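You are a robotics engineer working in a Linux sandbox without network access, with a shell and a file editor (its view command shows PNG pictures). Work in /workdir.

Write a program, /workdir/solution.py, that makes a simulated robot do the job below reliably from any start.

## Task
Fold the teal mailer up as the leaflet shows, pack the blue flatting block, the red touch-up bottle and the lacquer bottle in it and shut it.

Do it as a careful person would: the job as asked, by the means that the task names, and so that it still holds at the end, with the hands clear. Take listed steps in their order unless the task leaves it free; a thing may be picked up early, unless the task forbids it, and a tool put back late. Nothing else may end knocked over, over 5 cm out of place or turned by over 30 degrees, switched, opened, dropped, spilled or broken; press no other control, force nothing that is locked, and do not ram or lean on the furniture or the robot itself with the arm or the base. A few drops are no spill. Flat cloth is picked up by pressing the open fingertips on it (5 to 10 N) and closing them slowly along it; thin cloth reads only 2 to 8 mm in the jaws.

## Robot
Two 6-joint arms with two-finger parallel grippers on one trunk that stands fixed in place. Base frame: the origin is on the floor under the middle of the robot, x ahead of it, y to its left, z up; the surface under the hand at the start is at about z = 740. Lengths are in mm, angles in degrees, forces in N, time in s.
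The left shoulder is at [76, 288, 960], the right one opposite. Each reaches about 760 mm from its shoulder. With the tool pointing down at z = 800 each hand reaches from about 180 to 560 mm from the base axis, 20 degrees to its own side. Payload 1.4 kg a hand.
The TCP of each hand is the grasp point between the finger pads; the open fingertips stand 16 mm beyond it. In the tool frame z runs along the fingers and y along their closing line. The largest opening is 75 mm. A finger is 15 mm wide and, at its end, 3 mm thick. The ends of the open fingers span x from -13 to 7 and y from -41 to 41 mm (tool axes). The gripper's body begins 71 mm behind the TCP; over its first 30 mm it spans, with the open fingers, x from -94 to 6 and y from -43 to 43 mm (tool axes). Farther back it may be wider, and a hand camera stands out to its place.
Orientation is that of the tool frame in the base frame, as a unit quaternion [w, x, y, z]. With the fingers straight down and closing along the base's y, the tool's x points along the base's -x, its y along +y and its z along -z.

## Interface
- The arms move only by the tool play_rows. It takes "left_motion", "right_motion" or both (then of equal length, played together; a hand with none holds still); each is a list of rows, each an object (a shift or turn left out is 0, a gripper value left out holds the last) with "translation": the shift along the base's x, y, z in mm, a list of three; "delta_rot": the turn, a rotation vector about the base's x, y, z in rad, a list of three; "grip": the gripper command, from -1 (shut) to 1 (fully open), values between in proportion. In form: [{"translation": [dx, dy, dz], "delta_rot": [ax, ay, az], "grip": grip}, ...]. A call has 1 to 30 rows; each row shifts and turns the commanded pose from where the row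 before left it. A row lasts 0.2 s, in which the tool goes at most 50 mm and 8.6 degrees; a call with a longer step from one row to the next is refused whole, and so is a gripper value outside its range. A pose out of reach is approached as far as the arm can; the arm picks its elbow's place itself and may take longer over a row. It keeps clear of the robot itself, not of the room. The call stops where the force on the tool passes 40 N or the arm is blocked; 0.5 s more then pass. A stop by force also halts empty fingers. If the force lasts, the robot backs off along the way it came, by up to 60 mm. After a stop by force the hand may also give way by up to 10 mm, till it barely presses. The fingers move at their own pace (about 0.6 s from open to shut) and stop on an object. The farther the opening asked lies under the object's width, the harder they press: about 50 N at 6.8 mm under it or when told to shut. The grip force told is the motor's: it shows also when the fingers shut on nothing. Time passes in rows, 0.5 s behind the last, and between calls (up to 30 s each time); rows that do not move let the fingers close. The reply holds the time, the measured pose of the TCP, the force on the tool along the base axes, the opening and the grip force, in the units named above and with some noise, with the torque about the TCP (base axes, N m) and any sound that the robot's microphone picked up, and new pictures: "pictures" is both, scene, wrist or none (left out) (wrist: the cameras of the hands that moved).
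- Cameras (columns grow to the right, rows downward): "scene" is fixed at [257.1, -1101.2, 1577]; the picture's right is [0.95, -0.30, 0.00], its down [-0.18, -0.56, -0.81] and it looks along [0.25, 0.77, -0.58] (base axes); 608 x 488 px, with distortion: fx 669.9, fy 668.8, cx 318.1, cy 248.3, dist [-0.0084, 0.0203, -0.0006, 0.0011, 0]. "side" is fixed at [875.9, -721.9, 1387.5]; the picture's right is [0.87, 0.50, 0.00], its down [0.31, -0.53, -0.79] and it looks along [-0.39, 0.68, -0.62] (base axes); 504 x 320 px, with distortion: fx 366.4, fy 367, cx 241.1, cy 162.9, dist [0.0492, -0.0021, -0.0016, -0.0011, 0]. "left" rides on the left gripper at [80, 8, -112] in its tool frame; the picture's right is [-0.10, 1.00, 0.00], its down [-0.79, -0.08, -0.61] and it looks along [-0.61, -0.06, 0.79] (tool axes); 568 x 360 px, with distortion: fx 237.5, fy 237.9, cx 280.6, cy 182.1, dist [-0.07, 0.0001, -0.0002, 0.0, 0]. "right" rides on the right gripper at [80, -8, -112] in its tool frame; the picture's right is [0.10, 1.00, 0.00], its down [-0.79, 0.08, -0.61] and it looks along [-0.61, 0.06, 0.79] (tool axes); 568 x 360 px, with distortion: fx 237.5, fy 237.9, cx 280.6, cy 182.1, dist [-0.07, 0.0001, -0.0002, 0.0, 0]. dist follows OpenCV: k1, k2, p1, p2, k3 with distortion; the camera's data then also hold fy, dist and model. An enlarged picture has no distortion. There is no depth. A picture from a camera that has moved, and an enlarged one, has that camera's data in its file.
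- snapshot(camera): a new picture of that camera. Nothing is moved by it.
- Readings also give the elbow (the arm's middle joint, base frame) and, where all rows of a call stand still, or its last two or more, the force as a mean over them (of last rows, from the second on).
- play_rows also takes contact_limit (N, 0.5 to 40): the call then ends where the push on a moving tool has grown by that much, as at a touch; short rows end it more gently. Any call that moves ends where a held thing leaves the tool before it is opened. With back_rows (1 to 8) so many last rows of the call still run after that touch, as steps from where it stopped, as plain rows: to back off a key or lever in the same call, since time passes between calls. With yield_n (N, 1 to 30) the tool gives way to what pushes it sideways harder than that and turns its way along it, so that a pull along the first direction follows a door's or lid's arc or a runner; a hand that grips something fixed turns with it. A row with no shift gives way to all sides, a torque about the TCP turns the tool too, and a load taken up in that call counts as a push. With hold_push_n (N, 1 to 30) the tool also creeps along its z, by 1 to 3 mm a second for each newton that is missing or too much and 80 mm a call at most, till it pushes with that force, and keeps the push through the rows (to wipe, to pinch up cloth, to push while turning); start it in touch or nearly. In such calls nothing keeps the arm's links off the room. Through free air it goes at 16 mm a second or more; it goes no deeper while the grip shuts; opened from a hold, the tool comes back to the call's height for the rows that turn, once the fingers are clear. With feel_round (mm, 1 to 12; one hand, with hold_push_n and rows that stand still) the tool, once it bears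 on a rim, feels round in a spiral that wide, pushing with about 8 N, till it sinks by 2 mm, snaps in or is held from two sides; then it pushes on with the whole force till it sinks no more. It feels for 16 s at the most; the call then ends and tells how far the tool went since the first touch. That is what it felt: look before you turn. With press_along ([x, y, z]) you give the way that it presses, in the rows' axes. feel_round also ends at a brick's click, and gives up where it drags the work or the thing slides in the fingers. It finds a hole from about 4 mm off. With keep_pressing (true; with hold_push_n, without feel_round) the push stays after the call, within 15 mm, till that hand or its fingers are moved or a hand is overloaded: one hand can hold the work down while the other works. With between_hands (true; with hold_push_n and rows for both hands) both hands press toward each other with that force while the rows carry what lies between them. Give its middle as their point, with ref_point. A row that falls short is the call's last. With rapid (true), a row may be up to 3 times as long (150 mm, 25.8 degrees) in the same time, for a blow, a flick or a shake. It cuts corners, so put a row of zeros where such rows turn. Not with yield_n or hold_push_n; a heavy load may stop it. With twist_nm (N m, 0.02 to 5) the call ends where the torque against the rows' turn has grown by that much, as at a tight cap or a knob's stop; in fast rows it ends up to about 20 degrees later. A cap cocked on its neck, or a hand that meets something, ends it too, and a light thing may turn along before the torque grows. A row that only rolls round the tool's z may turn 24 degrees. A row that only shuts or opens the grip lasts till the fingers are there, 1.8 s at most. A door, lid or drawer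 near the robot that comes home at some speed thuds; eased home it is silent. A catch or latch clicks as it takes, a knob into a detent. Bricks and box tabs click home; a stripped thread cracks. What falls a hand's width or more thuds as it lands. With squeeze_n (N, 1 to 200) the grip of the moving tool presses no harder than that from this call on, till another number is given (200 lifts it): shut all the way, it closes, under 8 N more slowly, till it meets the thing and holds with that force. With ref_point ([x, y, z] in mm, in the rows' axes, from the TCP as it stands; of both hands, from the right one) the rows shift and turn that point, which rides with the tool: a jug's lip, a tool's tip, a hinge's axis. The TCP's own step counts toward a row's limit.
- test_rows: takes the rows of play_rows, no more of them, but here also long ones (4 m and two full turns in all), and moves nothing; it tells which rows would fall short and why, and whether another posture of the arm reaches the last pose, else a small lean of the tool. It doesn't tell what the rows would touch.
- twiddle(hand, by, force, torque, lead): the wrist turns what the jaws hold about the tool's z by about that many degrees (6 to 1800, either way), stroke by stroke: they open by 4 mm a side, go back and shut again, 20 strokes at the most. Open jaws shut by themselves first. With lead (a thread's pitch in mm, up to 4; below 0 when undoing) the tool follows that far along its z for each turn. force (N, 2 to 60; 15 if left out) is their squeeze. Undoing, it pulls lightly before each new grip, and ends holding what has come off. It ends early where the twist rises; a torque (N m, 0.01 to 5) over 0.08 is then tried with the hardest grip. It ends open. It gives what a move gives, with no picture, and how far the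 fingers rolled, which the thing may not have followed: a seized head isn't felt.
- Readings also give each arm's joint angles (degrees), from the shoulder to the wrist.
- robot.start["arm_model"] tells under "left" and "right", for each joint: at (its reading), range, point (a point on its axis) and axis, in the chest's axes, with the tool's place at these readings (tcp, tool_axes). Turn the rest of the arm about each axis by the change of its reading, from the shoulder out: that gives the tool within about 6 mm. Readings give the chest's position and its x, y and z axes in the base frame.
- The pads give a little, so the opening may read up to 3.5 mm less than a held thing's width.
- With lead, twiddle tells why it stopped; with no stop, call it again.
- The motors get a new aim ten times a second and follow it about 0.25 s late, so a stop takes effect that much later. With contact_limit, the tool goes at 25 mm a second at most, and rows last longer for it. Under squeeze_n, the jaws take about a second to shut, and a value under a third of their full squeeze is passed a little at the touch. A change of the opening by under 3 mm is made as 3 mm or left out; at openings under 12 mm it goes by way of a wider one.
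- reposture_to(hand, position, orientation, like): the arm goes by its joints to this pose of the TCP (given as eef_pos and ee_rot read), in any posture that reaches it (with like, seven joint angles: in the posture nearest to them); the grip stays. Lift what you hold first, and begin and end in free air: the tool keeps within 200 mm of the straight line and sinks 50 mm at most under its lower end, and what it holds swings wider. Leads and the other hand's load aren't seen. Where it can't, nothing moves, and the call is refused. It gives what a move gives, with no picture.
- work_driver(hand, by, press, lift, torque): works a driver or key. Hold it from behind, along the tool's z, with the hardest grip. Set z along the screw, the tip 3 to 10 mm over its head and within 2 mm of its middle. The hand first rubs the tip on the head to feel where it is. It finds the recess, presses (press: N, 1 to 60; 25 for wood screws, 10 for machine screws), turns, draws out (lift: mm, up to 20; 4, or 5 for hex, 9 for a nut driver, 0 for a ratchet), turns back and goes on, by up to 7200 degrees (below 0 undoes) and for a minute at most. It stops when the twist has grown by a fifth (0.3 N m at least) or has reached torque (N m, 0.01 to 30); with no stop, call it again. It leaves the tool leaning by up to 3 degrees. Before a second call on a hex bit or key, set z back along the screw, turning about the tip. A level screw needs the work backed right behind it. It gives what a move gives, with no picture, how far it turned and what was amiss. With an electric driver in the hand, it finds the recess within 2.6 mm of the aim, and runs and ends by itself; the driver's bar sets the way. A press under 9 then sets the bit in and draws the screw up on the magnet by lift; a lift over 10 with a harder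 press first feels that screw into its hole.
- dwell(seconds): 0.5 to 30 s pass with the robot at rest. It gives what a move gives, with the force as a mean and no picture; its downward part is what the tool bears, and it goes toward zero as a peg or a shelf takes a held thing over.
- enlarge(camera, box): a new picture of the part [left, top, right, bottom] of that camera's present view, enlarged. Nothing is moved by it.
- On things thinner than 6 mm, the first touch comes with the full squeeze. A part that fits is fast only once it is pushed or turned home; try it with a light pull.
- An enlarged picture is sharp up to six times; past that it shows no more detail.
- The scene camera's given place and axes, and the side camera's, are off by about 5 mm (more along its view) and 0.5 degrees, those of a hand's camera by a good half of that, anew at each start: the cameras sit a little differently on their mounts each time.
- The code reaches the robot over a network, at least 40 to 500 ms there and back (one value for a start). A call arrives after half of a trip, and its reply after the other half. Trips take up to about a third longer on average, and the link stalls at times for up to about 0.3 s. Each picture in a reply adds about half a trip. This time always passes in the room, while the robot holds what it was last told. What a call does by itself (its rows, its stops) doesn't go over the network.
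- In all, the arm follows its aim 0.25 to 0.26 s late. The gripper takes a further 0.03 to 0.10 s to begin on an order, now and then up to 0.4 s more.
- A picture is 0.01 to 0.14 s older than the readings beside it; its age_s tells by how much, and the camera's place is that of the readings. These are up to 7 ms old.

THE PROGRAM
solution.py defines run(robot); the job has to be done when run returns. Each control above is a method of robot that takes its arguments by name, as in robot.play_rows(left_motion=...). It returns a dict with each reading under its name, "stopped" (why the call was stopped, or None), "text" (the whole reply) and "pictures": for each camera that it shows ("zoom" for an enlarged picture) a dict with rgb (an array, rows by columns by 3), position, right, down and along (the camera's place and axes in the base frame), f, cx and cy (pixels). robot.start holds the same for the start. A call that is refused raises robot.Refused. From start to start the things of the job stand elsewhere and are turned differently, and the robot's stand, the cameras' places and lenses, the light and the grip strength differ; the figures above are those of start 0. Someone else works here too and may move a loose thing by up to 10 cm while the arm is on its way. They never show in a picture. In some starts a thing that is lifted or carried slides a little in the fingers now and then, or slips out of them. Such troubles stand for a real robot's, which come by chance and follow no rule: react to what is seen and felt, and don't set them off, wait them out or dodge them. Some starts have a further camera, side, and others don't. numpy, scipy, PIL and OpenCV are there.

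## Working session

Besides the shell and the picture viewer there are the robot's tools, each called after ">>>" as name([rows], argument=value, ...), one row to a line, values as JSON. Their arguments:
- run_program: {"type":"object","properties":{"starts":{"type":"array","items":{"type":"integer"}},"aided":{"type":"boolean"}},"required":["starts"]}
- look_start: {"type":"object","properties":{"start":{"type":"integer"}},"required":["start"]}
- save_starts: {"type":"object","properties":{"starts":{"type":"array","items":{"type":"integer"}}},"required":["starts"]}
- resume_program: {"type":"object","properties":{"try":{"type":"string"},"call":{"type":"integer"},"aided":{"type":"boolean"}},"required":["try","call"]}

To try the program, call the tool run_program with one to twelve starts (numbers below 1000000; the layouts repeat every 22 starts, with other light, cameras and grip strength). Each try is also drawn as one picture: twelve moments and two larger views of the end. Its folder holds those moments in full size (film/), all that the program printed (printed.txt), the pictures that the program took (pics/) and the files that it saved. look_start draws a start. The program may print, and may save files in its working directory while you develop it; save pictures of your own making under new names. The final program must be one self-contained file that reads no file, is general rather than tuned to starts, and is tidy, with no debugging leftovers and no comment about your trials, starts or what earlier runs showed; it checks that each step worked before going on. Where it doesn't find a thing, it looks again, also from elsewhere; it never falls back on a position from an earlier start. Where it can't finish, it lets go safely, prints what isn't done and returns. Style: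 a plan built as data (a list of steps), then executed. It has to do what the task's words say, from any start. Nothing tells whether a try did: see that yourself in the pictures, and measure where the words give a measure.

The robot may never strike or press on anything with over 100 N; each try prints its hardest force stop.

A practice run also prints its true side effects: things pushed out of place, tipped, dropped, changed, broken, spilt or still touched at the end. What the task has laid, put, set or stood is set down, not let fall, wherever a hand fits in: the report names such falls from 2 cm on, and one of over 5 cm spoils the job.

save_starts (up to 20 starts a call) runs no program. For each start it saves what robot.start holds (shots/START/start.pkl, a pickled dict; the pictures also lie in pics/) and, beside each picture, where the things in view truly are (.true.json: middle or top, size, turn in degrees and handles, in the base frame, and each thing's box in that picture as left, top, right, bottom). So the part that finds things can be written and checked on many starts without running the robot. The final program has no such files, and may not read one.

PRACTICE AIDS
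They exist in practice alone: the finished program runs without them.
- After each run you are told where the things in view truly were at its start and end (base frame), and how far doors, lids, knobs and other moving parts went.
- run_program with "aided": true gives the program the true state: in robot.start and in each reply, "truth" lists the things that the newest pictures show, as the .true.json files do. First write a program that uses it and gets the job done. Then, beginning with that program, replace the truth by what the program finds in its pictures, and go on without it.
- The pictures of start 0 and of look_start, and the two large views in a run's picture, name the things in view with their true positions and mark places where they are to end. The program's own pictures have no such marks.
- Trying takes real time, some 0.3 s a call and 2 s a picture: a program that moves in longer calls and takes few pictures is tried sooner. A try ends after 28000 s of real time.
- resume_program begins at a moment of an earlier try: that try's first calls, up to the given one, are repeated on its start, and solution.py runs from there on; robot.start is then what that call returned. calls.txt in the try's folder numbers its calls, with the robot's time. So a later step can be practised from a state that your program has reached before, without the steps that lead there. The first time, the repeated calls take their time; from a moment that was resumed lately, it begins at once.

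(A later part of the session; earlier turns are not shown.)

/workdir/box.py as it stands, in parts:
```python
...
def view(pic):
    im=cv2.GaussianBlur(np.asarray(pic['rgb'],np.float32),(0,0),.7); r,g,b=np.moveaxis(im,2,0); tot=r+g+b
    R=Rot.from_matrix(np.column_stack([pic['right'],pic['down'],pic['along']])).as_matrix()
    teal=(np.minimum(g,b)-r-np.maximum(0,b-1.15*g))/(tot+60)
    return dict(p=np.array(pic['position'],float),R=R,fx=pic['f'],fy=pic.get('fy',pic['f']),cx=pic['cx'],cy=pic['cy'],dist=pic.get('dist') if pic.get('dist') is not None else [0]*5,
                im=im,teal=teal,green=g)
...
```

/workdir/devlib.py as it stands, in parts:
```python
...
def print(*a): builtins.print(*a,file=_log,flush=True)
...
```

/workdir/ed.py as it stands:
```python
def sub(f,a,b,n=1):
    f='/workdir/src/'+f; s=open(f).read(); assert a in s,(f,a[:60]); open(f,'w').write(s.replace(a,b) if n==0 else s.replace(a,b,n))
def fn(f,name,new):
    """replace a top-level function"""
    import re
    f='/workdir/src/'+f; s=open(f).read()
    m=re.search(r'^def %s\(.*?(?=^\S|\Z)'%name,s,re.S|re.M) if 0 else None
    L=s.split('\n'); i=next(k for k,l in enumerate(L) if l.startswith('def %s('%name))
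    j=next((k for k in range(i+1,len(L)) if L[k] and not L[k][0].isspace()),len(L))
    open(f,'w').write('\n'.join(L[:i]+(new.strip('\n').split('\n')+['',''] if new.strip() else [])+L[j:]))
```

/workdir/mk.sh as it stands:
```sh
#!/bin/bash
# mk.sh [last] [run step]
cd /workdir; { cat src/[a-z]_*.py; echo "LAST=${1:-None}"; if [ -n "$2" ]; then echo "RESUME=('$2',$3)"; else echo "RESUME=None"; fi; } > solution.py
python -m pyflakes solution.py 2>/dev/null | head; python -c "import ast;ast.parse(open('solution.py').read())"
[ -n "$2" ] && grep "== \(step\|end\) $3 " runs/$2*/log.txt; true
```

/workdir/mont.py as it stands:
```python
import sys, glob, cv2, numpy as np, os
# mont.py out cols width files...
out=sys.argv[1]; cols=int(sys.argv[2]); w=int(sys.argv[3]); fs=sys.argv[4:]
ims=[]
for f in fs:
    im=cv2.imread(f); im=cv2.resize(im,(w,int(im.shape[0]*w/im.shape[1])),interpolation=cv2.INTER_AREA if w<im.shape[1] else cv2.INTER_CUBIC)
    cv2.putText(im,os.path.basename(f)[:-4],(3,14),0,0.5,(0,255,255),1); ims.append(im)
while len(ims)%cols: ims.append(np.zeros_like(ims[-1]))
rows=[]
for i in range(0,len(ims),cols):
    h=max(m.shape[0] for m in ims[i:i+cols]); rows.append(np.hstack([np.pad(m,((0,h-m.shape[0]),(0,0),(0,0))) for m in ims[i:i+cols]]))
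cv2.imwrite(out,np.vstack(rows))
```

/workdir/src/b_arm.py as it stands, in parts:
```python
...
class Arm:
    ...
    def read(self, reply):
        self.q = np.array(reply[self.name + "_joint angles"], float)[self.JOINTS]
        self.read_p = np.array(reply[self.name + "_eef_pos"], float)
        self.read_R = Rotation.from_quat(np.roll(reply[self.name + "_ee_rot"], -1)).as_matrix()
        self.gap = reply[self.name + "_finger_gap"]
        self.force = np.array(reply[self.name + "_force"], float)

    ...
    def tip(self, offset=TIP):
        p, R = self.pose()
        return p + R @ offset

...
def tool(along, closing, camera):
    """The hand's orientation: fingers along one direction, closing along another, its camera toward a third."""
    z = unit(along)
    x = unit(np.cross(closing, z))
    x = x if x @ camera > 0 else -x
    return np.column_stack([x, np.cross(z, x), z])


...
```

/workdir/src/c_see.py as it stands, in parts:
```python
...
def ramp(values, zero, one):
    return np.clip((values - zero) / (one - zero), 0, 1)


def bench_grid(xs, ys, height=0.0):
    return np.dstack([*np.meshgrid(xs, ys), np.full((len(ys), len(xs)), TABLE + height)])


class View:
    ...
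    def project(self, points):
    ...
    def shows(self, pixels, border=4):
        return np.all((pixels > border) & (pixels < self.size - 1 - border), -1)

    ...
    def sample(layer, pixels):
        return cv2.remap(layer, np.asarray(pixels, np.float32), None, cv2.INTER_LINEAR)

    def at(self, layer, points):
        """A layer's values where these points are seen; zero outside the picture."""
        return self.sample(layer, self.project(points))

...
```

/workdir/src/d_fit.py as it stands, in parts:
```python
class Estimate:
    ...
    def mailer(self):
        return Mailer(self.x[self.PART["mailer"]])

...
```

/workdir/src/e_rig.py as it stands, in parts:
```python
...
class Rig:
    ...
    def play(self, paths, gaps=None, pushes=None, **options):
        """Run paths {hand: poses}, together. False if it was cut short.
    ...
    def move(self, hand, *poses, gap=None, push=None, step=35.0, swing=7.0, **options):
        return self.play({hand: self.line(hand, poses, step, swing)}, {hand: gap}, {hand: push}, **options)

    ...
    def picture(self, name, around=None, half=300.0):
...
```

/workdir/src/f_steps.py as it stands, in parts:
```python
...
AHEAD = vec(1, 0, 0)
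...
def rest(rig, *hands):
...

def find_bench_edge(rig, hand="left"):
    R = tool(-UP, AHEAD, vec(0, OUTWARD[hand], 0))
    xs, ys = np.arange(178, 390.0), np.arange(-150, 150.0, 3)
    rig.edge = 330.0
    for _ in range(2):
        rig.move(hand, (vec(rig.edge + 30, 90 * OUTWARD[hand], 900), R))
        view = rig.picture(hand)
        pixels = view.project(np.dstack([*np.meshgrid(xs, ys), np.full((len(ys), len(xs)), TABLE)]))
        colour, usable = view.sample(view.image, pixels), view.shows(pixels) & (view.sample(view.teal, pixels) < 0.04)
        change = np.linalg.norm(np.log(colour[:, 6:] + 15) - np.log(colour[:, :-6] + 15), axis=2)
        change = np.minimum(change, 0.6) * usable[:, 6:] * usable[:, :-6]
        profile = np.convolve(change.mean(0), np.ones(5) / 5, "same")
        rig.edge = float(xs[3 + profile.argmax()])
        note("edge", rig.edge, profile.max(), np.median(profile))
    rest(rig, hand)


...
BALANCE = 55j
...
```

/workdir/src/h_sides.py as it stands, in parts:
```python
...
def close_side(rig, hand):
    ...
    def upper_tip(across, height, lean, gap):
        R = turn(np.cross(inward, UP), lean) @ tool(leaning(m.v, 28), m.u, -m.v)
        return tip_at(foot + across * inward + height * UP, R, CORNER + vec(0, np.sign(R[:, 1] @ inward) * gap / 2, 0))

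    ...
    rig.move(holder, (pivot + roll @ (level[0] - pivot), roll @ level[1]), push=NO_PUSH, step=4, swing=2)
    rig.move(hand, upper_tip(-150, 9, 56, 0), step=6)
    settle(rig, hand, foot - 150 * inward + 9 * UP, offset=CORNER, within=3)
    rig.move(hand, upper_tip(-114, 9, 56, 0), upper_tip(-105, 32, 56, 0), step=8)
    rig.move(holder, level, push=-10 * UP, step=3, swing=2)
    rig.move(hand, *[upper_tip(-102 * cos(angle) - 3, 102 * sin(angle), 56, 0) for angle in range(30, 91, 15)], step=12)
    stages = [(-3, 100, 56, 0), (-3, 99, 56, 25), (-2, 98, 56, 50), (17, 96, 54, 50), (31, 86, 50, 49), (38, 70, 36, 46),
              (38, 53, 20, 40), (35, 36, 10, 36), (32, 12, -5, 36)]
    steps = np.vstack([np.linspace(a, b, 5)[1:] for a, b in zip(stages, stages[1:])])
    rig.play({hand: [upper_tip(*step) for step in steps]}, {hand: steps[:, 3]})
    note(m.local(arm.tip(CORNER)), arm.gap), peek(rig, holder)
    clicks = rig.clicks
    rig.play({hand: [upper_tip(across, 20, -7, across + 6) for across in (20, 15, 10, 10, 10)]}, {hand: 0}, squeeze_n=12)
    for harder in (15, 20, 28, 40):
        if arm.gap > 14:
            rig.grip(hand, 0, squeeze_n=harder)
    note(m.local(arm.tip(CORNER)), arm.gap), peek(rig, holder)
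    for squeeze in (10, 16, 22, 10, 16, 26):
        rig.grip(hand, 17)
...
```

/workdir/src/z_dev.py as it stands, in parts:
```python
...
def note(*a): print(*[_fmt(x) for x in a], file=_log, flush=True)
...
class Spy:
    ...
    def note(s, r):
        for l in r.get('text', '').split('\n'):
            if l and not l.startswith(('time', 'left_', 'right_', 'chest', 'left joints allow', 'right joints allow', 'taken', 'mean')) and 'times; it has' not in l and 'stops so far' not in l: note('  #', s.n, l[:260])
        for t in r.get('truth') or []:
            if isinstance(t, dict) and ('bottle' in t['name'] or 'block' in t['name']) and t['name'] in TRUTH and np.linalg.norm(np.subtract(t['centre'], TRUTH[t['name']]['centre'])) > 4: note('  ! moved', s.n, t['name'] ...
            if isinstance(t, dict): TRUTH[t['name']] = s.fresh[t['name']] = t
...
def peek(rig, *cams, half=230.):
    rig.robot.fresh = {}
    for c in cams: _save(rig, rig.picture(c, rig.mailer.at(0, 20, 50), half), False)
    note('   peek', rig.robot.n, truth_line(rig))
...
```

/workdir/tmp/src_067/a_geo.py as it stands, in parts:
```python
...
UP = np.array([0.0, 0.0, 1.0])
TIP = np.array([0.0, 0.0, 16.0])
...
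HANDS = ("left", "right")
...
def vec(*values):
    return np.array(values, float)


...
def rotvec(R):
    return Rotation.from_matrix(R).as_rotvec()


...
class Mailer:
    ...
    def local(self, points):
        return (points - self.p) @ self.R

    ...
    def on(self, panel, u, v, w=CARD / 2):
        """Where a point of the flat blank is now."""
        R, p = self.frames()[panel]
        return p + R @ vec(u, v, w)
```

View /workdir/m.jpg

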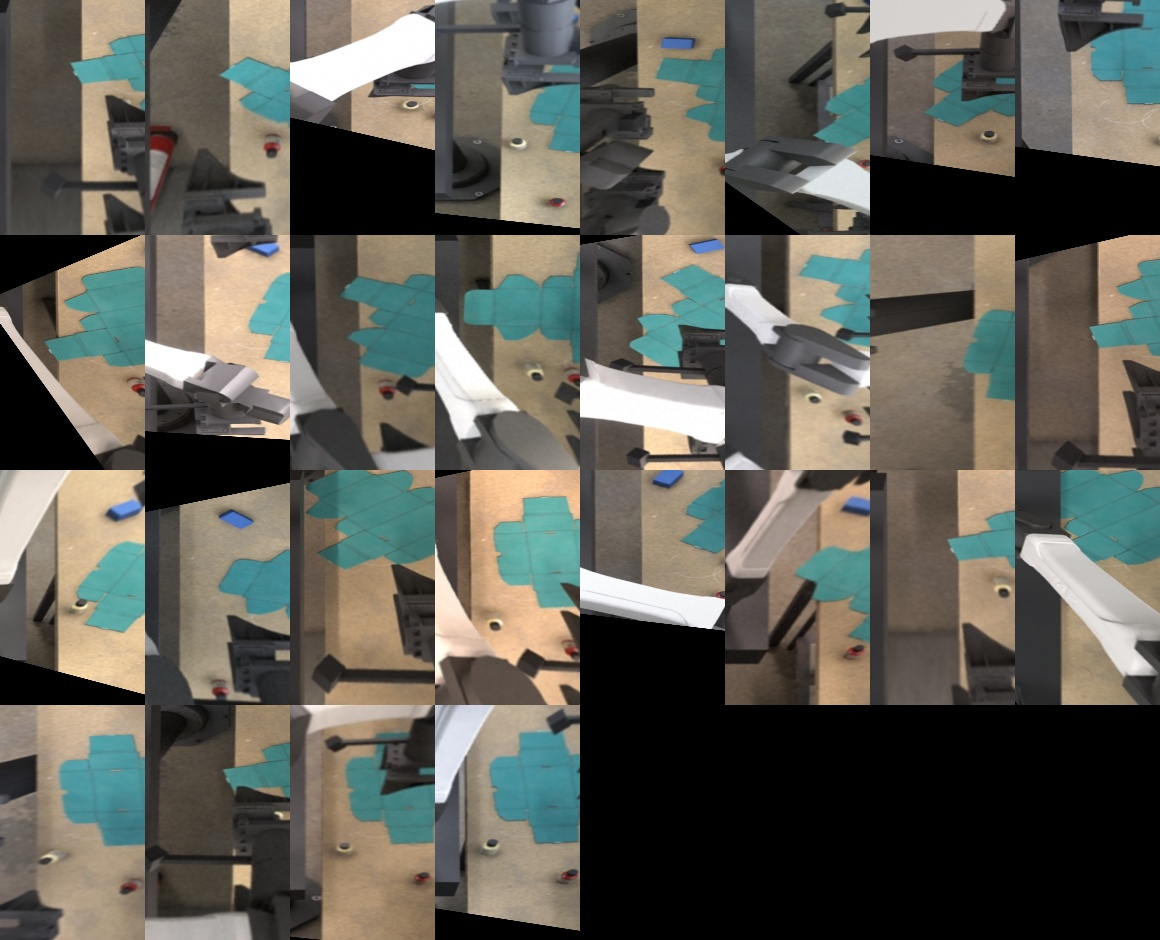

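```bash
cd /workdir && python - <<'EOF'
exec(open('/workdir/ed.py').read())
fn('f_steps.py','find_bench_edge','''
def edge_profile(view, xs):
    """For each x, along how much of that line the picture shows the bench beginning."""
    pixels = view.project(bench_grid(np.r_[xs[0] - vec(3, 2, 1), xs, xs[-1] + vec(1, 2, 3)], np.arange(-380, 500, 4)))
    colour = np.log(view.sample(view.image, pixels) + 15)
    usable = view.shows(pixels) & (view.sample(cv2.dilate(view.teal, np.ones((5, 5))), pixels) < 0.04)
    usable = usable[:, 6:] & usable[:, :-6] & (view.sample(view.colours["bench"], pixels)[:, 6:] > 0.5)
    change = cv2.blur(colour[:, 6:] - colour[:, :-6], (1, 7))
    change = np.linalg.norm(change, axis=2) + 2 * np.abs(change[..., 0] - change[..., 2])
    return np.convolve((change / (change + 0.3) * ramp(change, 0.08, 0.2) * usable).mean(0), np.ones(5) / 5, "same")


def find_bench_edge(rig):
    """The bench's front edge is the line that three cameras agree on. A look from right above it tells it exactly."""
    xs = np.arange(170, min(400, rig.mailer.at(0, BALANCE.imag)[0]))
    profiles = [edge_profile(rig.picture(name), xs) for name in ("scene", *HANDS)]
    agreed = sum(np.sqrt(np.convolve(profile, np.hanning(19), "same")) for profile in profiles)
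    rough = xs[agreed.argmax()]
    rig.move("left", (vec(rough + 30, 90, 900), tool(-UP, AHEAD, vec(0, 1, 0))))
    near = rough + np.arange(-14, 15)
    close = edge_profile(rig.picture("left"), near)
    rig.edge = float(near[close.argmax()])
    note("edge", rig.edge, close.max(), rough, agreed.max(), agreed[np.abs(xs - rough) > 20].max(), [(xs[p.argmax()], p.max()) for p in profiles])
    rest(rig, "left")
''')
EOF
grep -n -A22 "== step 15" runs/068_start3/log.txt | cut -c1-220; echo; grep -A14 "== step 4" runs/068_start9/log.txt | cut -c1-330
```

```text
155:== step 15 pack the lacquer bottle call 439
156--- pack [cream] 439
157-spot cream left 0.50 [507.2 436.9 756. ] 133.0 False T[487, 435, 760] y-151.0 t0
158-spot cream left 0.79 [487.7 439.2 760. ] 0.00 True T[487, 435, 760] y-151.0 t0
159-spot cream left 0.52 [502.7 454.4 756. ] -103.0 False T[487, 435, 760] y-151.0 t0
160-spot cream left 0.81 [486. 442. 760.] 0.00 True T[487, 435, 760] y-151.0 t0
161-spot cream left 0.49 [502.6 456.6 756. ] -105.0 False T[487, 435, 760] y-151.0 t0
162-spot cream left 0.78 [486. 441.6 760. ] 0.00 True T[487, 435, 760] y-151.0 t0
163-FAILED 452 [pack take] Trouble('the left hand kept missing the lacquer bottle') 
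164-look 464 [0.52 0.46 0.54] [428.4 -10.1 740. -0. -0. -94.4] front=88 back=88 lid=2 LFE=90 LBE=90 LO=91 LT=90 LI=90 RFE=90 RBE=90 RO=91 RT=91 RI=90 | true [422.0, -11.0, 741.0] y-95.0 t0 LFE=89 LI=89 LO=90 LT=90 RFE=89
165--- pack [cream] 464
166-spot cream left 0.52 [508.3 435.7 756. ] 133.0 False T[487, 435, 760] y-151.0 t0
167-spot cream left 0.81 [489. 437. 760.] 0.00 True T[487, 435, 760] y-151.0 t0
168-spot cream left 0.51 [504.3 454.1 756. ] -103.0 False T[487, 435, 760] y-151.0 t0
169-spot cream left 0.80 [486.9 441.9 760. ] 0.00 True T[487, 435, 760] y-151.0 t0
170-spot cream left 0.53 [508.4 435.6 756. ] 131.0 False T[487, 435, 760] y-151.0 t0
171-spot cream left 0.82 [488.5 437.6 760. ] 0.00 True T[487, 435, 760] y-151.0 t0
172-FAILED 477 [pack take] Trouble('the left hand kept missing the lacquer bottle') 
173-look 489 [0.53 0.56 0.61] [428.4 -10. 740. -0. -0. -94.4] front=88 back=88 lid=2 LFE=90 LBE=90 LO=92 LT=90 LI=90 RFE=90 RBE=90 RO=91 RT=91 RI=90 | true [422.0, -11.0, 741.0] y-95.0 t0 LFE=89 LI=89 LO=90 LT=90 RFE=89 
174--- pack [cream] 489
175-spot cream left 0.50 [505.8 435.4 756. ] 128.0 False T[487, 435, 760] y-151.0 t0
176-spot cream left 0.84 [487.9 437.8 760. ] 0.00 True T[487, 435, 760] y-151.0 t0
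177-spot cream left 0.50 [508.6 434.7 756. ] 131.0 False T[487, 435, 760] y-151.0 t0

== step 4 fold the back wall up call 229
-- press_back [] 229
# 234 right hand out of reach, approached as far as the arm can: row 6 (row 6: joint 4 at its end (1 is at the shoulder); short by 12.0 mm and 1.0 degrees)
[ 14.6 -29.7 59. ] [ 15. -31.6 59.5] [-1.6 -0.6 0.3]
peek 239 [415.0, -26.0, 742.0] y-94.0 t0 back=35 front=77 LFE=-2 RFE=-2 RO=3
look 250 [0.50 0.42 0.67] [414.6 -15.5 740. 0. 0. -93.7] front=77 back=37 lid=-4 | true [415.0, -26.0, 742.0] y-94.0 t0 front=77 LFE=-2 RFE=-2 RO=3
FAILED 250 [check] Trouble('the back stands at 37 degrees') 
look 264 [0.49 0.44 0.66] [414.5 -15.4 740. 0. 0. -93.8] front=77 back=37 lid=-4 | true [415.0, -26.0, 742.0] y-94.0 t0 front=77 LFE=-2 RFE=-2 RO=3
-- press_back [] 264
[ 14.1 -26.7 65.6] [ 15. -31.6 59.5] [-1.6 -1.2 3.5]
peek 274 [404.0, -24.0, 741.0] y-97.0 t0 back=138 front=77 LBE=-3 LFE=-2 lid=7 RFE=-2
look 284 [0.45 0.44 0.47] [404.9 -13.7 740. 0. 0. -96.3] front=76 back=81 | true [403.0, -24.0, 742.0] y-97.0 t0 front=76 LFE=-2 RFE=-2 RO=2
== step 5 fold the left front ear in call 284
-- hold_front [right] 284
pinch 2.1
```

```bash
cd /workdir && grep -A60 "== step 9" runs/068_start9/log.txt | cut -c1-300 | sed -E "s/ (LFE|LBE)=[0-9]+//g"
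```

```text
== step 9 fold the right side wall up and lock it call 370
-- hold_front [left] 370
-- right_back [right] 370
-- close_side [right] 374
[69.2 -1.6 23. ] 34.7
peek 383 [403.0, -21.0, 741.0] y-99.0 t0 back=81 front=90 RBE=90 RFE=90 RI=74 RW=3 RO=90 RT=80
[82.6 -3. 24.5] 10.7
peek 386 [403.0, -21.0, 741.0] y-99.0 t0 back=81 front=90 RBE=90 RFE=90 RI=111 RW=3 RO=90 RT=69
sq 10 [82.2 -7. 31. ] 8.8 24.8 [1.3 0.3 0.3]
 8 [82.5 -7.9 29.6] 8.8 [-0.8 -1.4 15.6]
 16 [82.7 -9.1 29. ] 8.8 [-1.4 -0.7 20.5]
 24 [ 87.1 -11.7 25.2] 8.8 [-1.8 -1.2 26.6]
 32 [ 88.9 -14.2 22.4] 9.0 [-1.1 -1.2 30.3]
# 394 right hand out of reach, approached as far as the arm can: row 1 (row 1: the arm would meet the robot's body; short by 12.0 mm and 2.0 degrees)
 40 [ 89. -15. 21.6] 9.0 [-0.9 -0.1 34.9]
peek 395 [403.0, -21.0, 741.0] y-99.0 t0 back=80 front=90 RBE=90 RFE=90 RI=103 RW=3 RO=90 RT=77
# 397 stopped in row 1 (right hand): the force on the tool passed its limit at 40 N (the readings are from after the stop); the commanded pose is now the measured one
sq 16 [ 88.7 -18.7 24.7] 9.0 14.8 [ 1.4 0.3 -0.3]
 8 [ 86. -19.2 21.4] 9.0 [-2.5 -0.7 10.3]
 16 [ 87.4 -20.6 20.3] 9.1 [-2.2 -1.4 19.3]
 24 [ 90.4 -24.1 12.8] 9.4 [-0.7 -1.2 23.9]
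peek 403 [403.0, -24.0, 742.0] y-101.0 t0 back=79 front=89 RBE=90 RFE=90 RI=111 RW=3 RO=90 RT=69
sq 22 [ 87.4 -19.1 25.1] 8.6 37.1 [ 0. -1.8 -0.6]
 8 [ 86.8 -19.8 23.2] 8.6 [-2.9 -1. 12.4]
 16 [ 86.3 -21.7 22.3] 8.6 [-2.3 -1.6 22.5]
 24 [ 91. -26.8 17. ] 8.6 [-1.3 -2.6 28.1]
 32 [ 92.8 -26.6 16.1] 8.6 [-1.5 -1.6 35.9]
peek 412 [402.0, -24.0, 742.0] y-100.0 t0 back=79 front=89 RBE=90 RFE=90 RI=114 RW=3 RO=90 RT=66
sq 10 [ 86.4 -18.6 24.9] 9.1 12.1 [ 0.7 -0.5 0.3]
 8 [ 86.4 -19.4 23.4] 9.1 [-0.4 -0.5 13.2]
 16 [ 87.8 -20. 17.5] 9.4 [-0.1 -1.6 16.9]
 24 [ 89.6 -24.7 6.1] 9.4 [ 2.6 0.8 18.6]
peek 420 [401.0, -25.0, 742.0] y-100.0 t0 back=79 front=89 RBE=90 RFE=90 RI=108 RO=90 RT=72
sq 16 [ 88.2 -20.1 24.5] 9.1 13.1 [ 0.8 0.7 -0.5]
 8 [ 87.4 -20.2 21.8] 9.1 [-2.7 -0.7 12.9]
 16 [ 88.6 -21. 20. ] 9.1 [-1.9 -0.3 18.8]
 24 [ 91.6 -24.9 10.5] 9.4 [ 0.4 0.4 21.1]
peek 428 [401.0, -25.0, 741.0] y-100.0 t0 back=79 front=89 RBE=90 RFE=90 RI=108 RO=90 RT=72
sq 26 [ 88.1 -18.7 23.6] 8.8 34.0 [-0.2 -0.4 0.2]
 8 [ 87.1 -20.1 22.1] 8.6 [-1.7 -0.5 13.1]
 16 [ 87.1 -21.1 21.5] 8.6 [-0.2 -0.6 20.2]
 24 [ 91.3 -23.6 17. ] 8.6 [-3.6 -3.2 28.1]
 32 [ 93.2 -26.6 15.3] 8.6 [-2. -2. 34.5]
# 437 right hand out of reach, approached as far as the arm can: row 1 (row 1: the arm would meet the robot's body; short by 24.0 mm and 5.0 degrees)
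 40 [ 93.6 -26.2 15. ] 8.8 [-1.9 -0.5 34.5]
peek 438 [401.0, -25.0, 741.0] y-100.0 t0 back=79 front=89 RBE=90 RFE=90 RI=111 RW=3 RO=90 RT=69
# 440 stopped in row 1 (right hand): the force on the tool passed its limit at 42 N (the readings are from after the stop); the commanded pose is now the measured one
FAILED 441 [close_side] Trouble("the right wall's tab would not click into the floor") 
look 456 [0.43 0.39 0.64] [ 408. -33. 740. -0. -0. -104.8] front=88 back=77 RFE=84 RBE=86 RO=51 RT=56 RI=57 | true [409.0, -43.0, 741.0] y-105.0 t0 front=77 RBE=85 RFE=85 RI=68 RW=3 RO=52 RT=44
-- hold_front [left] 456
pinch 0.00
FAILED 462 [hold_front pinch] Trouble('the left hand missed the front wall') 
look 476 [0.38 0.35 0.55] [ 400. -26.6 740. 0. -0. -104.8] front=88 back=77 RFE=84 RBE=86 RO=51 RT=54 RI=59 | true [400.0, -36.0, 741.0] y-105.0 t0 RBE=85 RFE=85 RI=68 RW=3 RO=51 RT=44
-- hold_front [left] 476
pinch 0.00
FAILED 482 [hold_front pinch] Trouble('the left hand missed the front wall') 
```

```bash
cd /workdir && grep -A110 "== step 9" runs/068_start0/log.txt | cut -c1-300 | sed -E "s/ (RFE|RBE|RO)=(89|9.)//g" | grep -v "^--" | head -84
```

```text
== step 9 fold the right side wall up and lock it call 356
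[62.5 -0.7 22.6] 37.1
peek 369 [413.0, -8.0, 741.0] y-94.0 t0 back=81 front=90 LBE=96 LFE=88 RI=70 RT=83
[72.6 -2.8 24.6] 13.6
peek 371 [413.0, -8.0, 742.0] y-95.0 t0 back=81 front=90 LBE=96 LFE=88 RI=110 RT=70
sq 10 [73.9 -8.1 30.1] 9.0 9.9 [0.9 1.2 0. ]
 8 [74.3 -9.6 27.2] 9.3 [-2.3 0.8 10.7]
 16 [ 75. -12.8 20.1] 9.3 [ 0.5 1.7 13.6]
peek 377 [412.0, -8.0, 741.0] y-95.0 t0 back=81 front=90 LBE=96 LFE=88 RI=102 RT=78
sq 16 [ 75. -10.1 28.6] 8.7 32.4 [0.3 2. 0.2]
 8 [ 74.8 -11.4 26.2] 8.7 [-1. 0.2 10.2]
 16 [ 75.4 -14.3 24.9] 8.7 [ 0. 0.4 16.1]
 24 [ 78. -18.4 19.6] 8.7 [-0.4 0.7 22.7]
peek 385 [412.0, -9.0, 741.0] y-95.0 t0 back=81 front=90 LBE=96 LFE=88 RI=104 RT=76
sq 22 [75.4 -8.8 29.6] 9.0 21.9 [0.4 1.4 0. ]
 8 [ 75.5 -10. 27.5] 9.0 [-0.4 0. 11.3]
 16 [ 75.7 -12.5 25.6] 9.0 [-2.5 0.1 19.8]
# 392 heard: click
 24 [ 78. -16.9 20.6] 9.0 [-1.3 2.6 22.8]
peek 393 [411.0, -9.0, 741.0] y-95.0 t0 back=82 front=90 LBE=96 LFE=88 RI=100 RT=80
look 399 [0.32 0.51] [404.8 -5.3 740. 0. -0. -95. ] front=88 back=88 lid=5 LFE=85 LBE=96 RT=90 RI=90 | true [411.0, -9.0, 741.0] y-95.0 t0 back=88 front=90 LBE=96 LFE=88 lid=2 RI=100 RT=80
== step 10 press the right side wall home call 399
look 406 [0.46 0.30 0.25] [403.3 -3.5 740. 0. -0. -93.3] front=88 back=88 lid=5 LFE=85 LBE=97 RT=90 RI=90 | true [412.0, -10.0, 741.0] y-95.0 t0 LBE=96 LFE=88 RI=100 RT=80
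[75.7 -9.7 65.4] [-0.9 -1.6 23.1]
peek 411 [412.0, -10.0, 741.0] y-95.0 t0 back=88 front=90 lid=2 RI=90 RT=90
look 418 [0.46 0.31 0.25] [403.1 -2.8 740. 0. -0. -93.2] front=88 back=88 lid=5 LFE=85 LBE=97 RT=90 RI=90 | true [412.0, -10.0, 741.0] y-95.0 t0 LBE=96 LFE=88 RI=90 RT=90
== step 11 fold the left side wall up and lock it call 418
pinch 2.0
[-62.9 33.1 52.2] 35.7
peek 436 [425.0, -31.0, 741.0] y-104.0 t0 front=90 LBE=89 LFE=89 LI=56 LO=89 LT=99 RI=90 RT=89
[-57.1 30.9 53.5] 14.5
peek 442 [424.0, -30.0, 742.0] y-103.0 t0 front=90 LBE=89 LFE=89 LI=63 LO=89 LT=98 RI=90 RT=89
sq 10 [-60.6 25.8 54.1] 13.6 10.5 [2.1 0.6 4.1]
 8 [-60.3 22.7 50.1] 13.3 [-3.8 3. 15.9]
 16 [-59.9 18.8 46.5] 13.3 [ 1.5 2.9 21.6]
# 448 stopped in row 1 (left hand): the arm was blocked; the commanded pose is now the measured one
 24 [-59.7 29.2 55.4] 13.3 [-1.5 2.3 2.5]
peek 449 [422.0, -28.0, 742.0] y-101.0 t0 front=90 LBE=89 LFE=89 LI=63 LO=89 LT=98 RI=90 RT=89
sq 16 [-58.1 25.9 51.8] 13.9 14.5 [0.9 4.3 7.3]
 8 [-56.8 23.8 48.1] 13.9 [-3.7 7.4 21.4]
 16 [-57.3 18. 40. ] 13.9 [-3.2 6.8 25.1]
peek 456 [422.0, -29.0, 742.0] y-101.0 t0 front=90 LBE=89 LFE=89 LI=64 LO=89 LT=98 RI=90 RT=89
sq 22 [-57.1 26.4 51.1] 13.9 18.2 [1.2 3.9 7.5]
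 8 [-55.9 24.5 47.7] 13.9 [-3.9 5.4 23.1]
 16 [-55.3 20.7 40.4] 13.9 [-5.3 7.6 27.5]
peek 463 [423.0, -30.0, 741.0] y-101.0 t0 front=90 LBE=89 LFE=89 LI=63 LO=89 LT=98 RI=90 RT=89
sq 10 [-55.1 28.7 50.7] 14.5 7.9 [1.6 2. 7.4]
 8 [-54.1 26.4 46.7] 14.5 [-0.9 3.5 19.6]
 16 [-54.7 20.9 38.9] 14.5 [-0.3 5.4 24.3]
peek 470 [424.0, -32.0, 741.0] y-102.0 t0 front=90 LBE=89 LFE=89 LI=63 LO=89 LT=98 RI=90 RT=89
sq 16 [-55. 28.4 50.2] 14.5 12.8 [2.3 2.4 6.4]
 8 [-53.7 26.5 46.7] 14.5 [-2.5 4.8 20.5]
 16 [-54.5 20.9 38.4] 14.5 [-1.9 5.3 24.7]
peek 477 [424.0, -32.0, 741.0] y-102.0 t0 front=90 LBE=89 LFE=89 LI=63 LO=89 LT=98 RI=90 RT=89
sq 26 [-54.9 28.6 50. ] 14.2 25.2 [2. 2.1 5.4]
 8 [-53.8 26.2 46. ] 14.2 [-0.8 3.8 17.1]
 16 [-54.3 21. 37.7] 14.2 [-1.7 4.8 23.3]
peek 484 [424.0, -32.0, 741.0] y-102.0 t0 front=90 LBE=89 LFE=89 LI=63 LO=89 LT=98 RI=90 RT=89
FAILED 487 [close_side] Trouble("the left wall's tab would not click into the floor") 
look 502 [0.61 0.53 0.04] [429.3 8.2 740. 0. -0. -95. ] front=89 back=88 lid=5 LFE=85 LBE=97 LO=50 LT=51 LI=49 RT=90 RI=90 | true [443.0, 2.0, 741.0] y-96.0 t0 front=91 LFE=88 LI=36 LO=49 LT=58 lid=3 RT=89
pinch 0.00
FAILED 508 [hold_front pinch] Trouble('the right hand missed the front wall') 
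look 522 [0.34 0.40 0.29] [ 407.7 -0.7 740. 0. -0. -102.1] front=89 back=88 lid=5 LFE=85 LBE=97 LO=50 LT=52 LI=49 RT=90 RI=90 | true [417.0, -7.0, 741.0] y-104.0 t0 LFE=88 LI=36 LT=58 lid=2 RI=91 RT=88
pinch 0.00
FAILED 527 [hold_front pinch] Trouble('the right hand missed the front wall') 
```

```bash
cd /workdir && ls runs/068_start0/v4[1-5]* ; python mont.py m.jpg 3 568 runs/068_start0/v418_left.jpg runs/068_start0/v436_right.jpg runs/068_start0/v442_right.jpg runs/068_start0/v449_right.jpg runs/068_start0/v502_left.jpg runs/068_start0/v502_right.jpg; sed -n 418,437p runs/068_start0/calls.txt | cut -c1-150
```

```text
runs/068_start0/v411_left.jpg
runs/068_start0/v418_left.jpg
runs/068_start0/v418_right.jpg
runs/068_start0/v418_scene.jpg
runs/068_start0/v436_right.jpg
runs/068_start0/v442_right.jpg
runs/068_start0/v449_right.jpg
runs/068_start0/v456_right.jpg
418 857.1 s enlarge
419 860.4 s play_rows
420 862.8 s play_rows
421 863.9 s play_rows
422 865.8 s play_rows
423 867.8 s play_rows
424 873.5 s play_rows
425 875.9 s play_rows
426 878.2 s play_rows
427 880.1 s play_rows
428 883.4 s play_rows
429 885.1 s play_rows
430 886.7 s play_rows
431 889.4 s play_rows
432 891.1 s play_rows
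433 894.8 s play_rows
434 901.8 s play_rows
435 903.1 s play_rows
436 903.5 s snapshot
437 905.6 s play_rows
```

View /workdir/m.jpg

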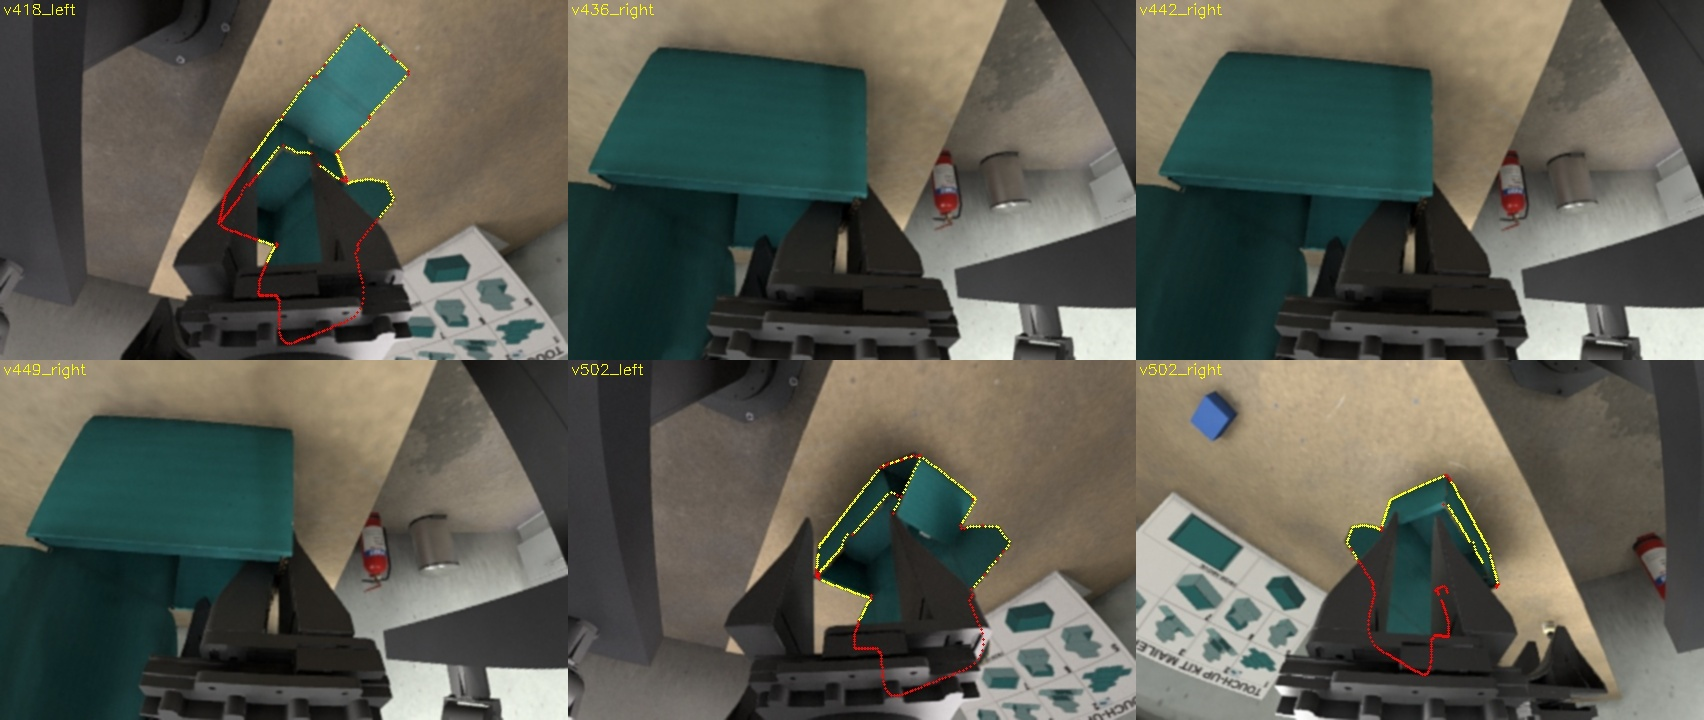

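```bash
cd /workdir && ls runs/068_start0/film runs/068_start0 | grep -v "^[vki][0-9]" | tr '\n' ' '; ls runs/068_start0/pics | tail -62 | tr '\n' ' '
```

```text
runs/068_start0: calls.txt ck0.pkl ck1.pkl ck10.pkl ck11.pkl ck2.pkl ck3.pkl ck4.pkl ck5.pkl ck6.pkl ck7.pkl ck8.pkl ck9.pkl film film.png log.txt pics printed.txt solution.py  runs/068_start0/film: 00_0s.png 01_39s.png 02_80s.png 03_119s.png 04_169s.png 05_237s.png 06_295s.png 07_411s.png 08_612s.png 09_786s.png 10_920s.png 11_1072s.png 397_right.json 397_right.png 403_right.json 403_right.png 404_zoom.json 404_zoom.png 418_left.json 418_left.png 420_left.json 420_left.png 426_left.json 426_left.png 434_left.json 434_left.png 442_left.json 442_left.png 448_right.json 448_right.png 449_zoom.json 449_zoom.png 454_left.json 454_left.png 455_right.json 455_right.png 456_zoom.json 456_zoom.png 461_left.json 461_left.png 466_left.json 466_left.png 467_right.json 467_right.png 468_zoom.json 468_zoom.png 487_right.json 487_right.png 493_right.json 493_right.png 501_right.json 501_right.png 508_right.json 508_right.png 515_right.json 515_right.png 522_right.json 522_right.png 529_right.json 529_right.png 536_right.json 536_right.png 553_left.json 553_left.png 554_right.json 554_right.png 555_zoom.json 555_zoom.png 574_left.json 574_left.png 575_right.json 575_right.png 576_zoom.json 576_zoom.png 
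```

View /workdir/runs/068_start0/film.png

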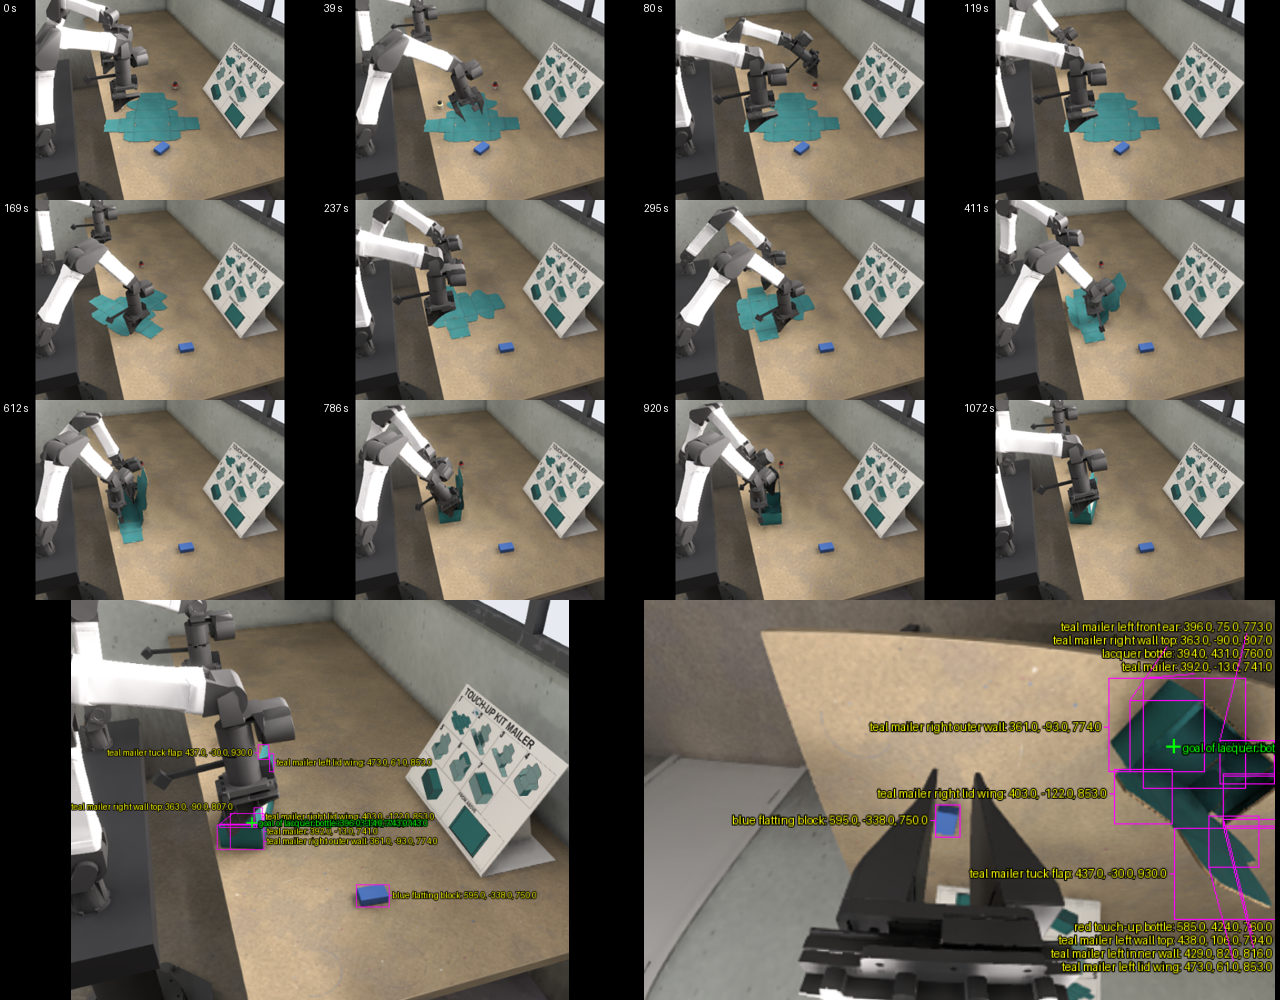

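```bash
cd /workdir && python -c "
import cv2
im=cv2.imread('runs/068_start0/film/10_920s.png'); print(im.shape)
cv2.imwrite('m.jpg',cv2.resize(im[60:340,40:360],None,fx=3,fy=3,interpolation=cv2.INTER_CUBIC))"; grep -E "^look" runs/068_start0/log.txt | sed -E 's/\] [a-zA-Z].*\| true/] | true/' | cut -c1-125 | awk 'NR%2==0'
```

```text
(400, 640, 3)
look 112 [0.93 0.90 0.77] [392.7 -36.4 740. 0. 0. 287.2]  | true [401.0, -35.0, 742.0] y-73.0 t0
look 132 [0.53 0.90 0.57] [426.7 5.7 740. 0. 0. 269. ]  | true [435.0, 8.0, 742.0] y-91.0 t0
look 197 [0.46 0.29] [423.2 -6.8 758.7 1.1 14.6 -95.9] | true [431.0, -8.0, 765.0] y-96.0 t15 front=-2 RI=10 RO=7 RT=10
look 251 [0.57 0.52 0.64] [399.5 -10.6 740. -0. 0. -92.3] | true [411.0, -13.0, 741.0] y-94.0 t0 front=86 LFE=-8 RFE=-8
look 291 [0.48 0.34] [397.9 -12.7 740. -0. 0. -93.2] | true [409.0, -12.0, 741.0] y-95.0 t0 back=79 front=90 LFE=88 lid=4 RFE
look 316 [0.59 0.46 0.67] [399.3 -11. 740. 0. -0. -93.5] | true [409.0, -12.0, 741.0] y-94.0 t0 front=86 LBE=96 LFE=88 RFE=-8
look 356 [0.45 0.82] [404.2 -12.1 740. 0. -0. -94.7] | true [412.0, -11.0, 741.0] y-95.0 t0 back=65 front=90 LBE=96 LFE=88 li
look 406 [0.46 0.30 0.25] [403.3 -3.5 740. 0. -0. -93.3] | true [412.0, -10.0, 741.0] y-95.0 t0 LBE=96 LFE=88 RBE=89 RFE=89 R
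look 502 [0.61 0.53 0.04] [429.3 8.2 740. 0. -0. -95. ] | true [443.0, 2.0, 741.0] y-96.0 t0 front=91 LFE=88 LI=36 LO=49 LT=5
```

View /workdir/m.jpg

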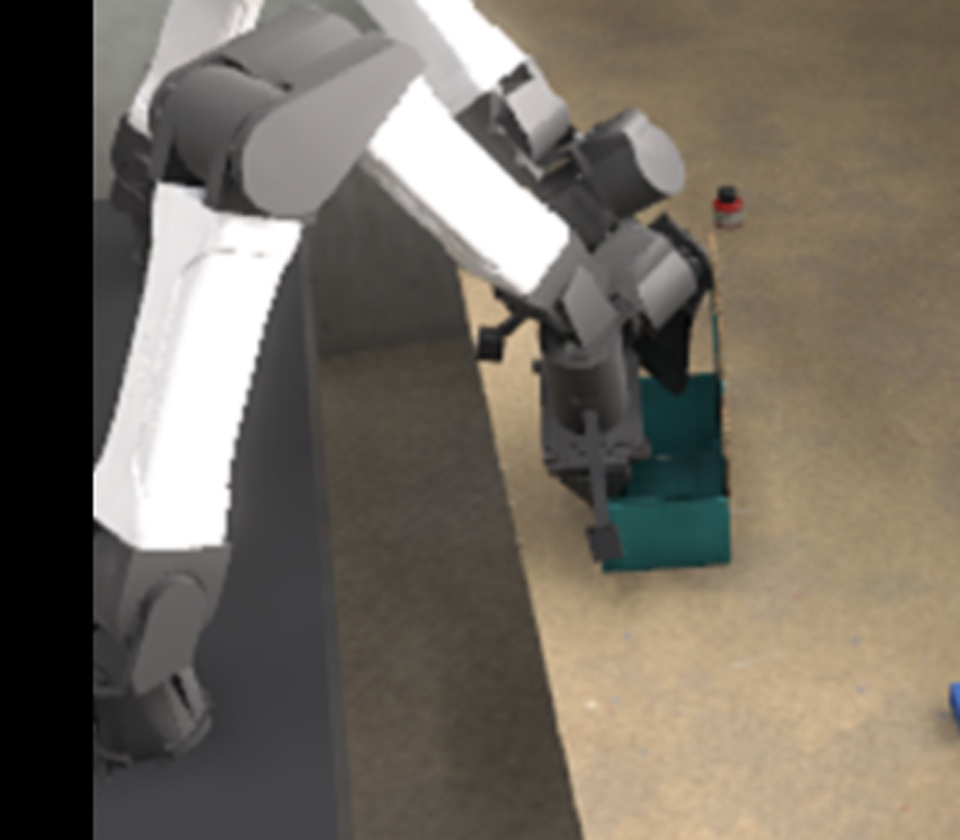

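```bash
cd /workdir && cp src/h_sides.py tmp/h_sides.keep && python - <<'EOF'
exec(open('/workdir/ed.py').read())
sub('h_sides.py','''    steps = np.vstack([np.linspace(a, b, 5)[1:] for a, b in zip(stages, stages[1:])])
    rig.play({hand: [upper_tip(*step) for step in steps]}, {hand: steps[:, 3]})
''','''    for a, b in zip(stages, stages[1:]):
        steps = np.linspace(a, b, 5)[1:]
        rig.play({hand: [upper_tip(*step) for step in steps]}, {hand: steps[:, 3]})
        note(b, (arm.tip() - arm.aim[0] - arm.aim[1] @ TIP) @ m.R, arm.read_p - arm.command[0], np.degrees(rotvec(arm.read_R @ arm.command[1].T)), arm.q, arm.force, rig.robot.last[hand + "_wrist_torque"], m.local(rig.arms[holder].tip()))
        peek(rig, "scene", half=150)
    raise KeyError
''')
EOF
./mk.sh 12 068_start0 11
```

```text
== step 11 fold the left side wall up and lock it call 418
```

>>> resume_program(try="068_start0", call=418, aided=true)

```text
start 0: the program ran to its end; ended at 913 s after 32 calls; force stops 0; side effects: kit box front is still touched; kit box left inner is still touched; kit box flap is still touched; picture: runs/069_start0/film.png
truly, at the start (base frame, mm): teal mailer middle [500.0, -141.0, 741.0], turned -15.0 degrees; blue flatting block middle [496.0, -311.0, 750.0], turned -150.0 degrees; teal mailer inside top [501.0, -137.0, 743.0], turned -15.0 degrees; red touch-up bottle middle [708.0, 124.0, 760.0], turned 0.0 degrees; lacquer bottle middle [380.0, 35.0, 760.0], turned -9.0 degrees; teal mailer left front ear middle [379.0, -191.0, 741.0], turned to -0.0 degrees (shut 90.0, open 0.0); teal mailer left wall top middle [351.0, -101.0, 741.0], turned to -0.0 degrees (shut 90.0, open 0.0); teal mailer left outer wall middle [386.0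, -110.0, 741.0], turned to -0.0 degrees (shut 90.0, open 0.0); teal mailer left inner wall middle [318.0, -92.0, 741.0], turned to -0.0 degrees (shut 90.0, open 0.0); teal mailer left lid wing middle [447.0, 40.0, 741.0], turned to 0.0 degrees (shut 90.0, open 0.0); teal mailer front wall middle [479.0, -219.0, 741.0], turned to 0.0 degrees (shut 90.0, open 0.0); teal mailer left back ear middle [421.0, -37.0, 741.0], turned to 0.0 degrees (shut 90.0, open 0.0); teal mailer lid middle [542.0, 15.0, 741.0], turned to -0.0 degrees (shut 90.0, open 0.0); teal mailer tuck flap middle [562.0, 88.0, 741.0], turned to -0.0 degrees (shut 90.0, open 0.0); teal mailer back wall middle [522.0, -62.0, 741.0], turned to -0.0 degrees (shut 90.0, open 0.0); teal mailer right front ear middle [580.0, -245.0, 741.0], turned to -0.0 degrees (shut 90.0, open 0.0)
truly, at the end (base frame, mm): teal mailer middle [426.0, -31.0, 741.0], turned -104.0 degrees; blue flatting block middle [595.0, -338.0, 750.0], turned 175.0 degrees; teal mailer inside top [430.0, -32.0, 743.0], turned -104.0 degrees; red touch-up bottle middle [585.0, 424.0, 760.0], turned 30.0 degrees; lacquer bottle middle [394.0, 431.0, 760.0], turned 57.0 degrees; teal mailer left wall top middle [446.0, 49.0, 806.0], turned to 98.4 degrees (shut 90.0, open 0.0); teal mailer left outer wall middle [447.0, 52.0, 774.0], turned to 89.0 degrees (shut 90.0, open 0.0); teal mailer left inner wall middle [442.0, 34.0, 777.0], turned to 58.9 degrees (shut 90.0, open 0.0); teal mailer right front ear middle [379.0, -105.0, 772.0], turned to 89.4 degrees (shut 90.0, open 0.0); teal mailer left back ear middle [473.0, 42.0, 773.0], turned to 89.3 degrees (shut 90.0, open 0.0); teal mailer left front ear middle [419.0, 55.0, 772.0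], turned to 89.3 degrees (shut 90.0, open 0.0); teal mailer front wall middle [378.0, -19.0, 774.0], turned to 90.0 degrees (shut 90.0, open 0.0); teal mailer right inner wall middle [406.0, -108.0, 775.0], turned to 90.1 degrees (shut 90.0, open 0.0); teal mailer right outer wall middle [405.0, -115.0, 774.0], turned to 89.6 degrees (shut 90.0, open 0.0); teal mailer right wall top middle [406.0, -112.0, 807.0], turned to 89.3 degrees (shut 90.0, open 0.0); teal mailer left lid wing middle [501.0, 51.0, 853.0], turned to 0.5 degrees (shut 90.0, open 0.0)
truly, parts that move: teal mailer left front ear turns from 90 (shut) to 0 (open) degrees: -0 at the start, -19.3 to 147.2 on the way, 89.3 at the end; teal mailer left wall top turns from 90 (shut) to 0 (open) degrees: -0 at the start, -7.3 to 98.7 on the way, 98.4 at the end; teal mailer left outer wall turns from 90 (shut) to 0 (open) degrees: -0 at the start, -0.4 to 90.5 on the way, 89 at the end; teal mailer left inner wall turns from 90 (shut) to 0 (open) degrees: -0 at the start, -9.3 to 58.9 on the way, 58.9 at the end; teal mailer left lid wing turns from 90 (shut) to 0 (open) degrees: 0 at the start, 0 to 13 on the way, 0.5 at the end; teal mailer front wall turns from 90 (shut) to 0 (open) degrees: 0 at the start, -15.4 to 143.4 on the way, 90 at the end; teal mailer left back ear turns from 90 (shut) to 0 (open) degrees: 0 at the start, -5.9 to 161.9 on the way, 89.3 at the end; teal mailer lid turns from 90 (shut) to 0 (open) degrees: -0 at the start, -0 to 17 on the way, 3.9 at the end
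```

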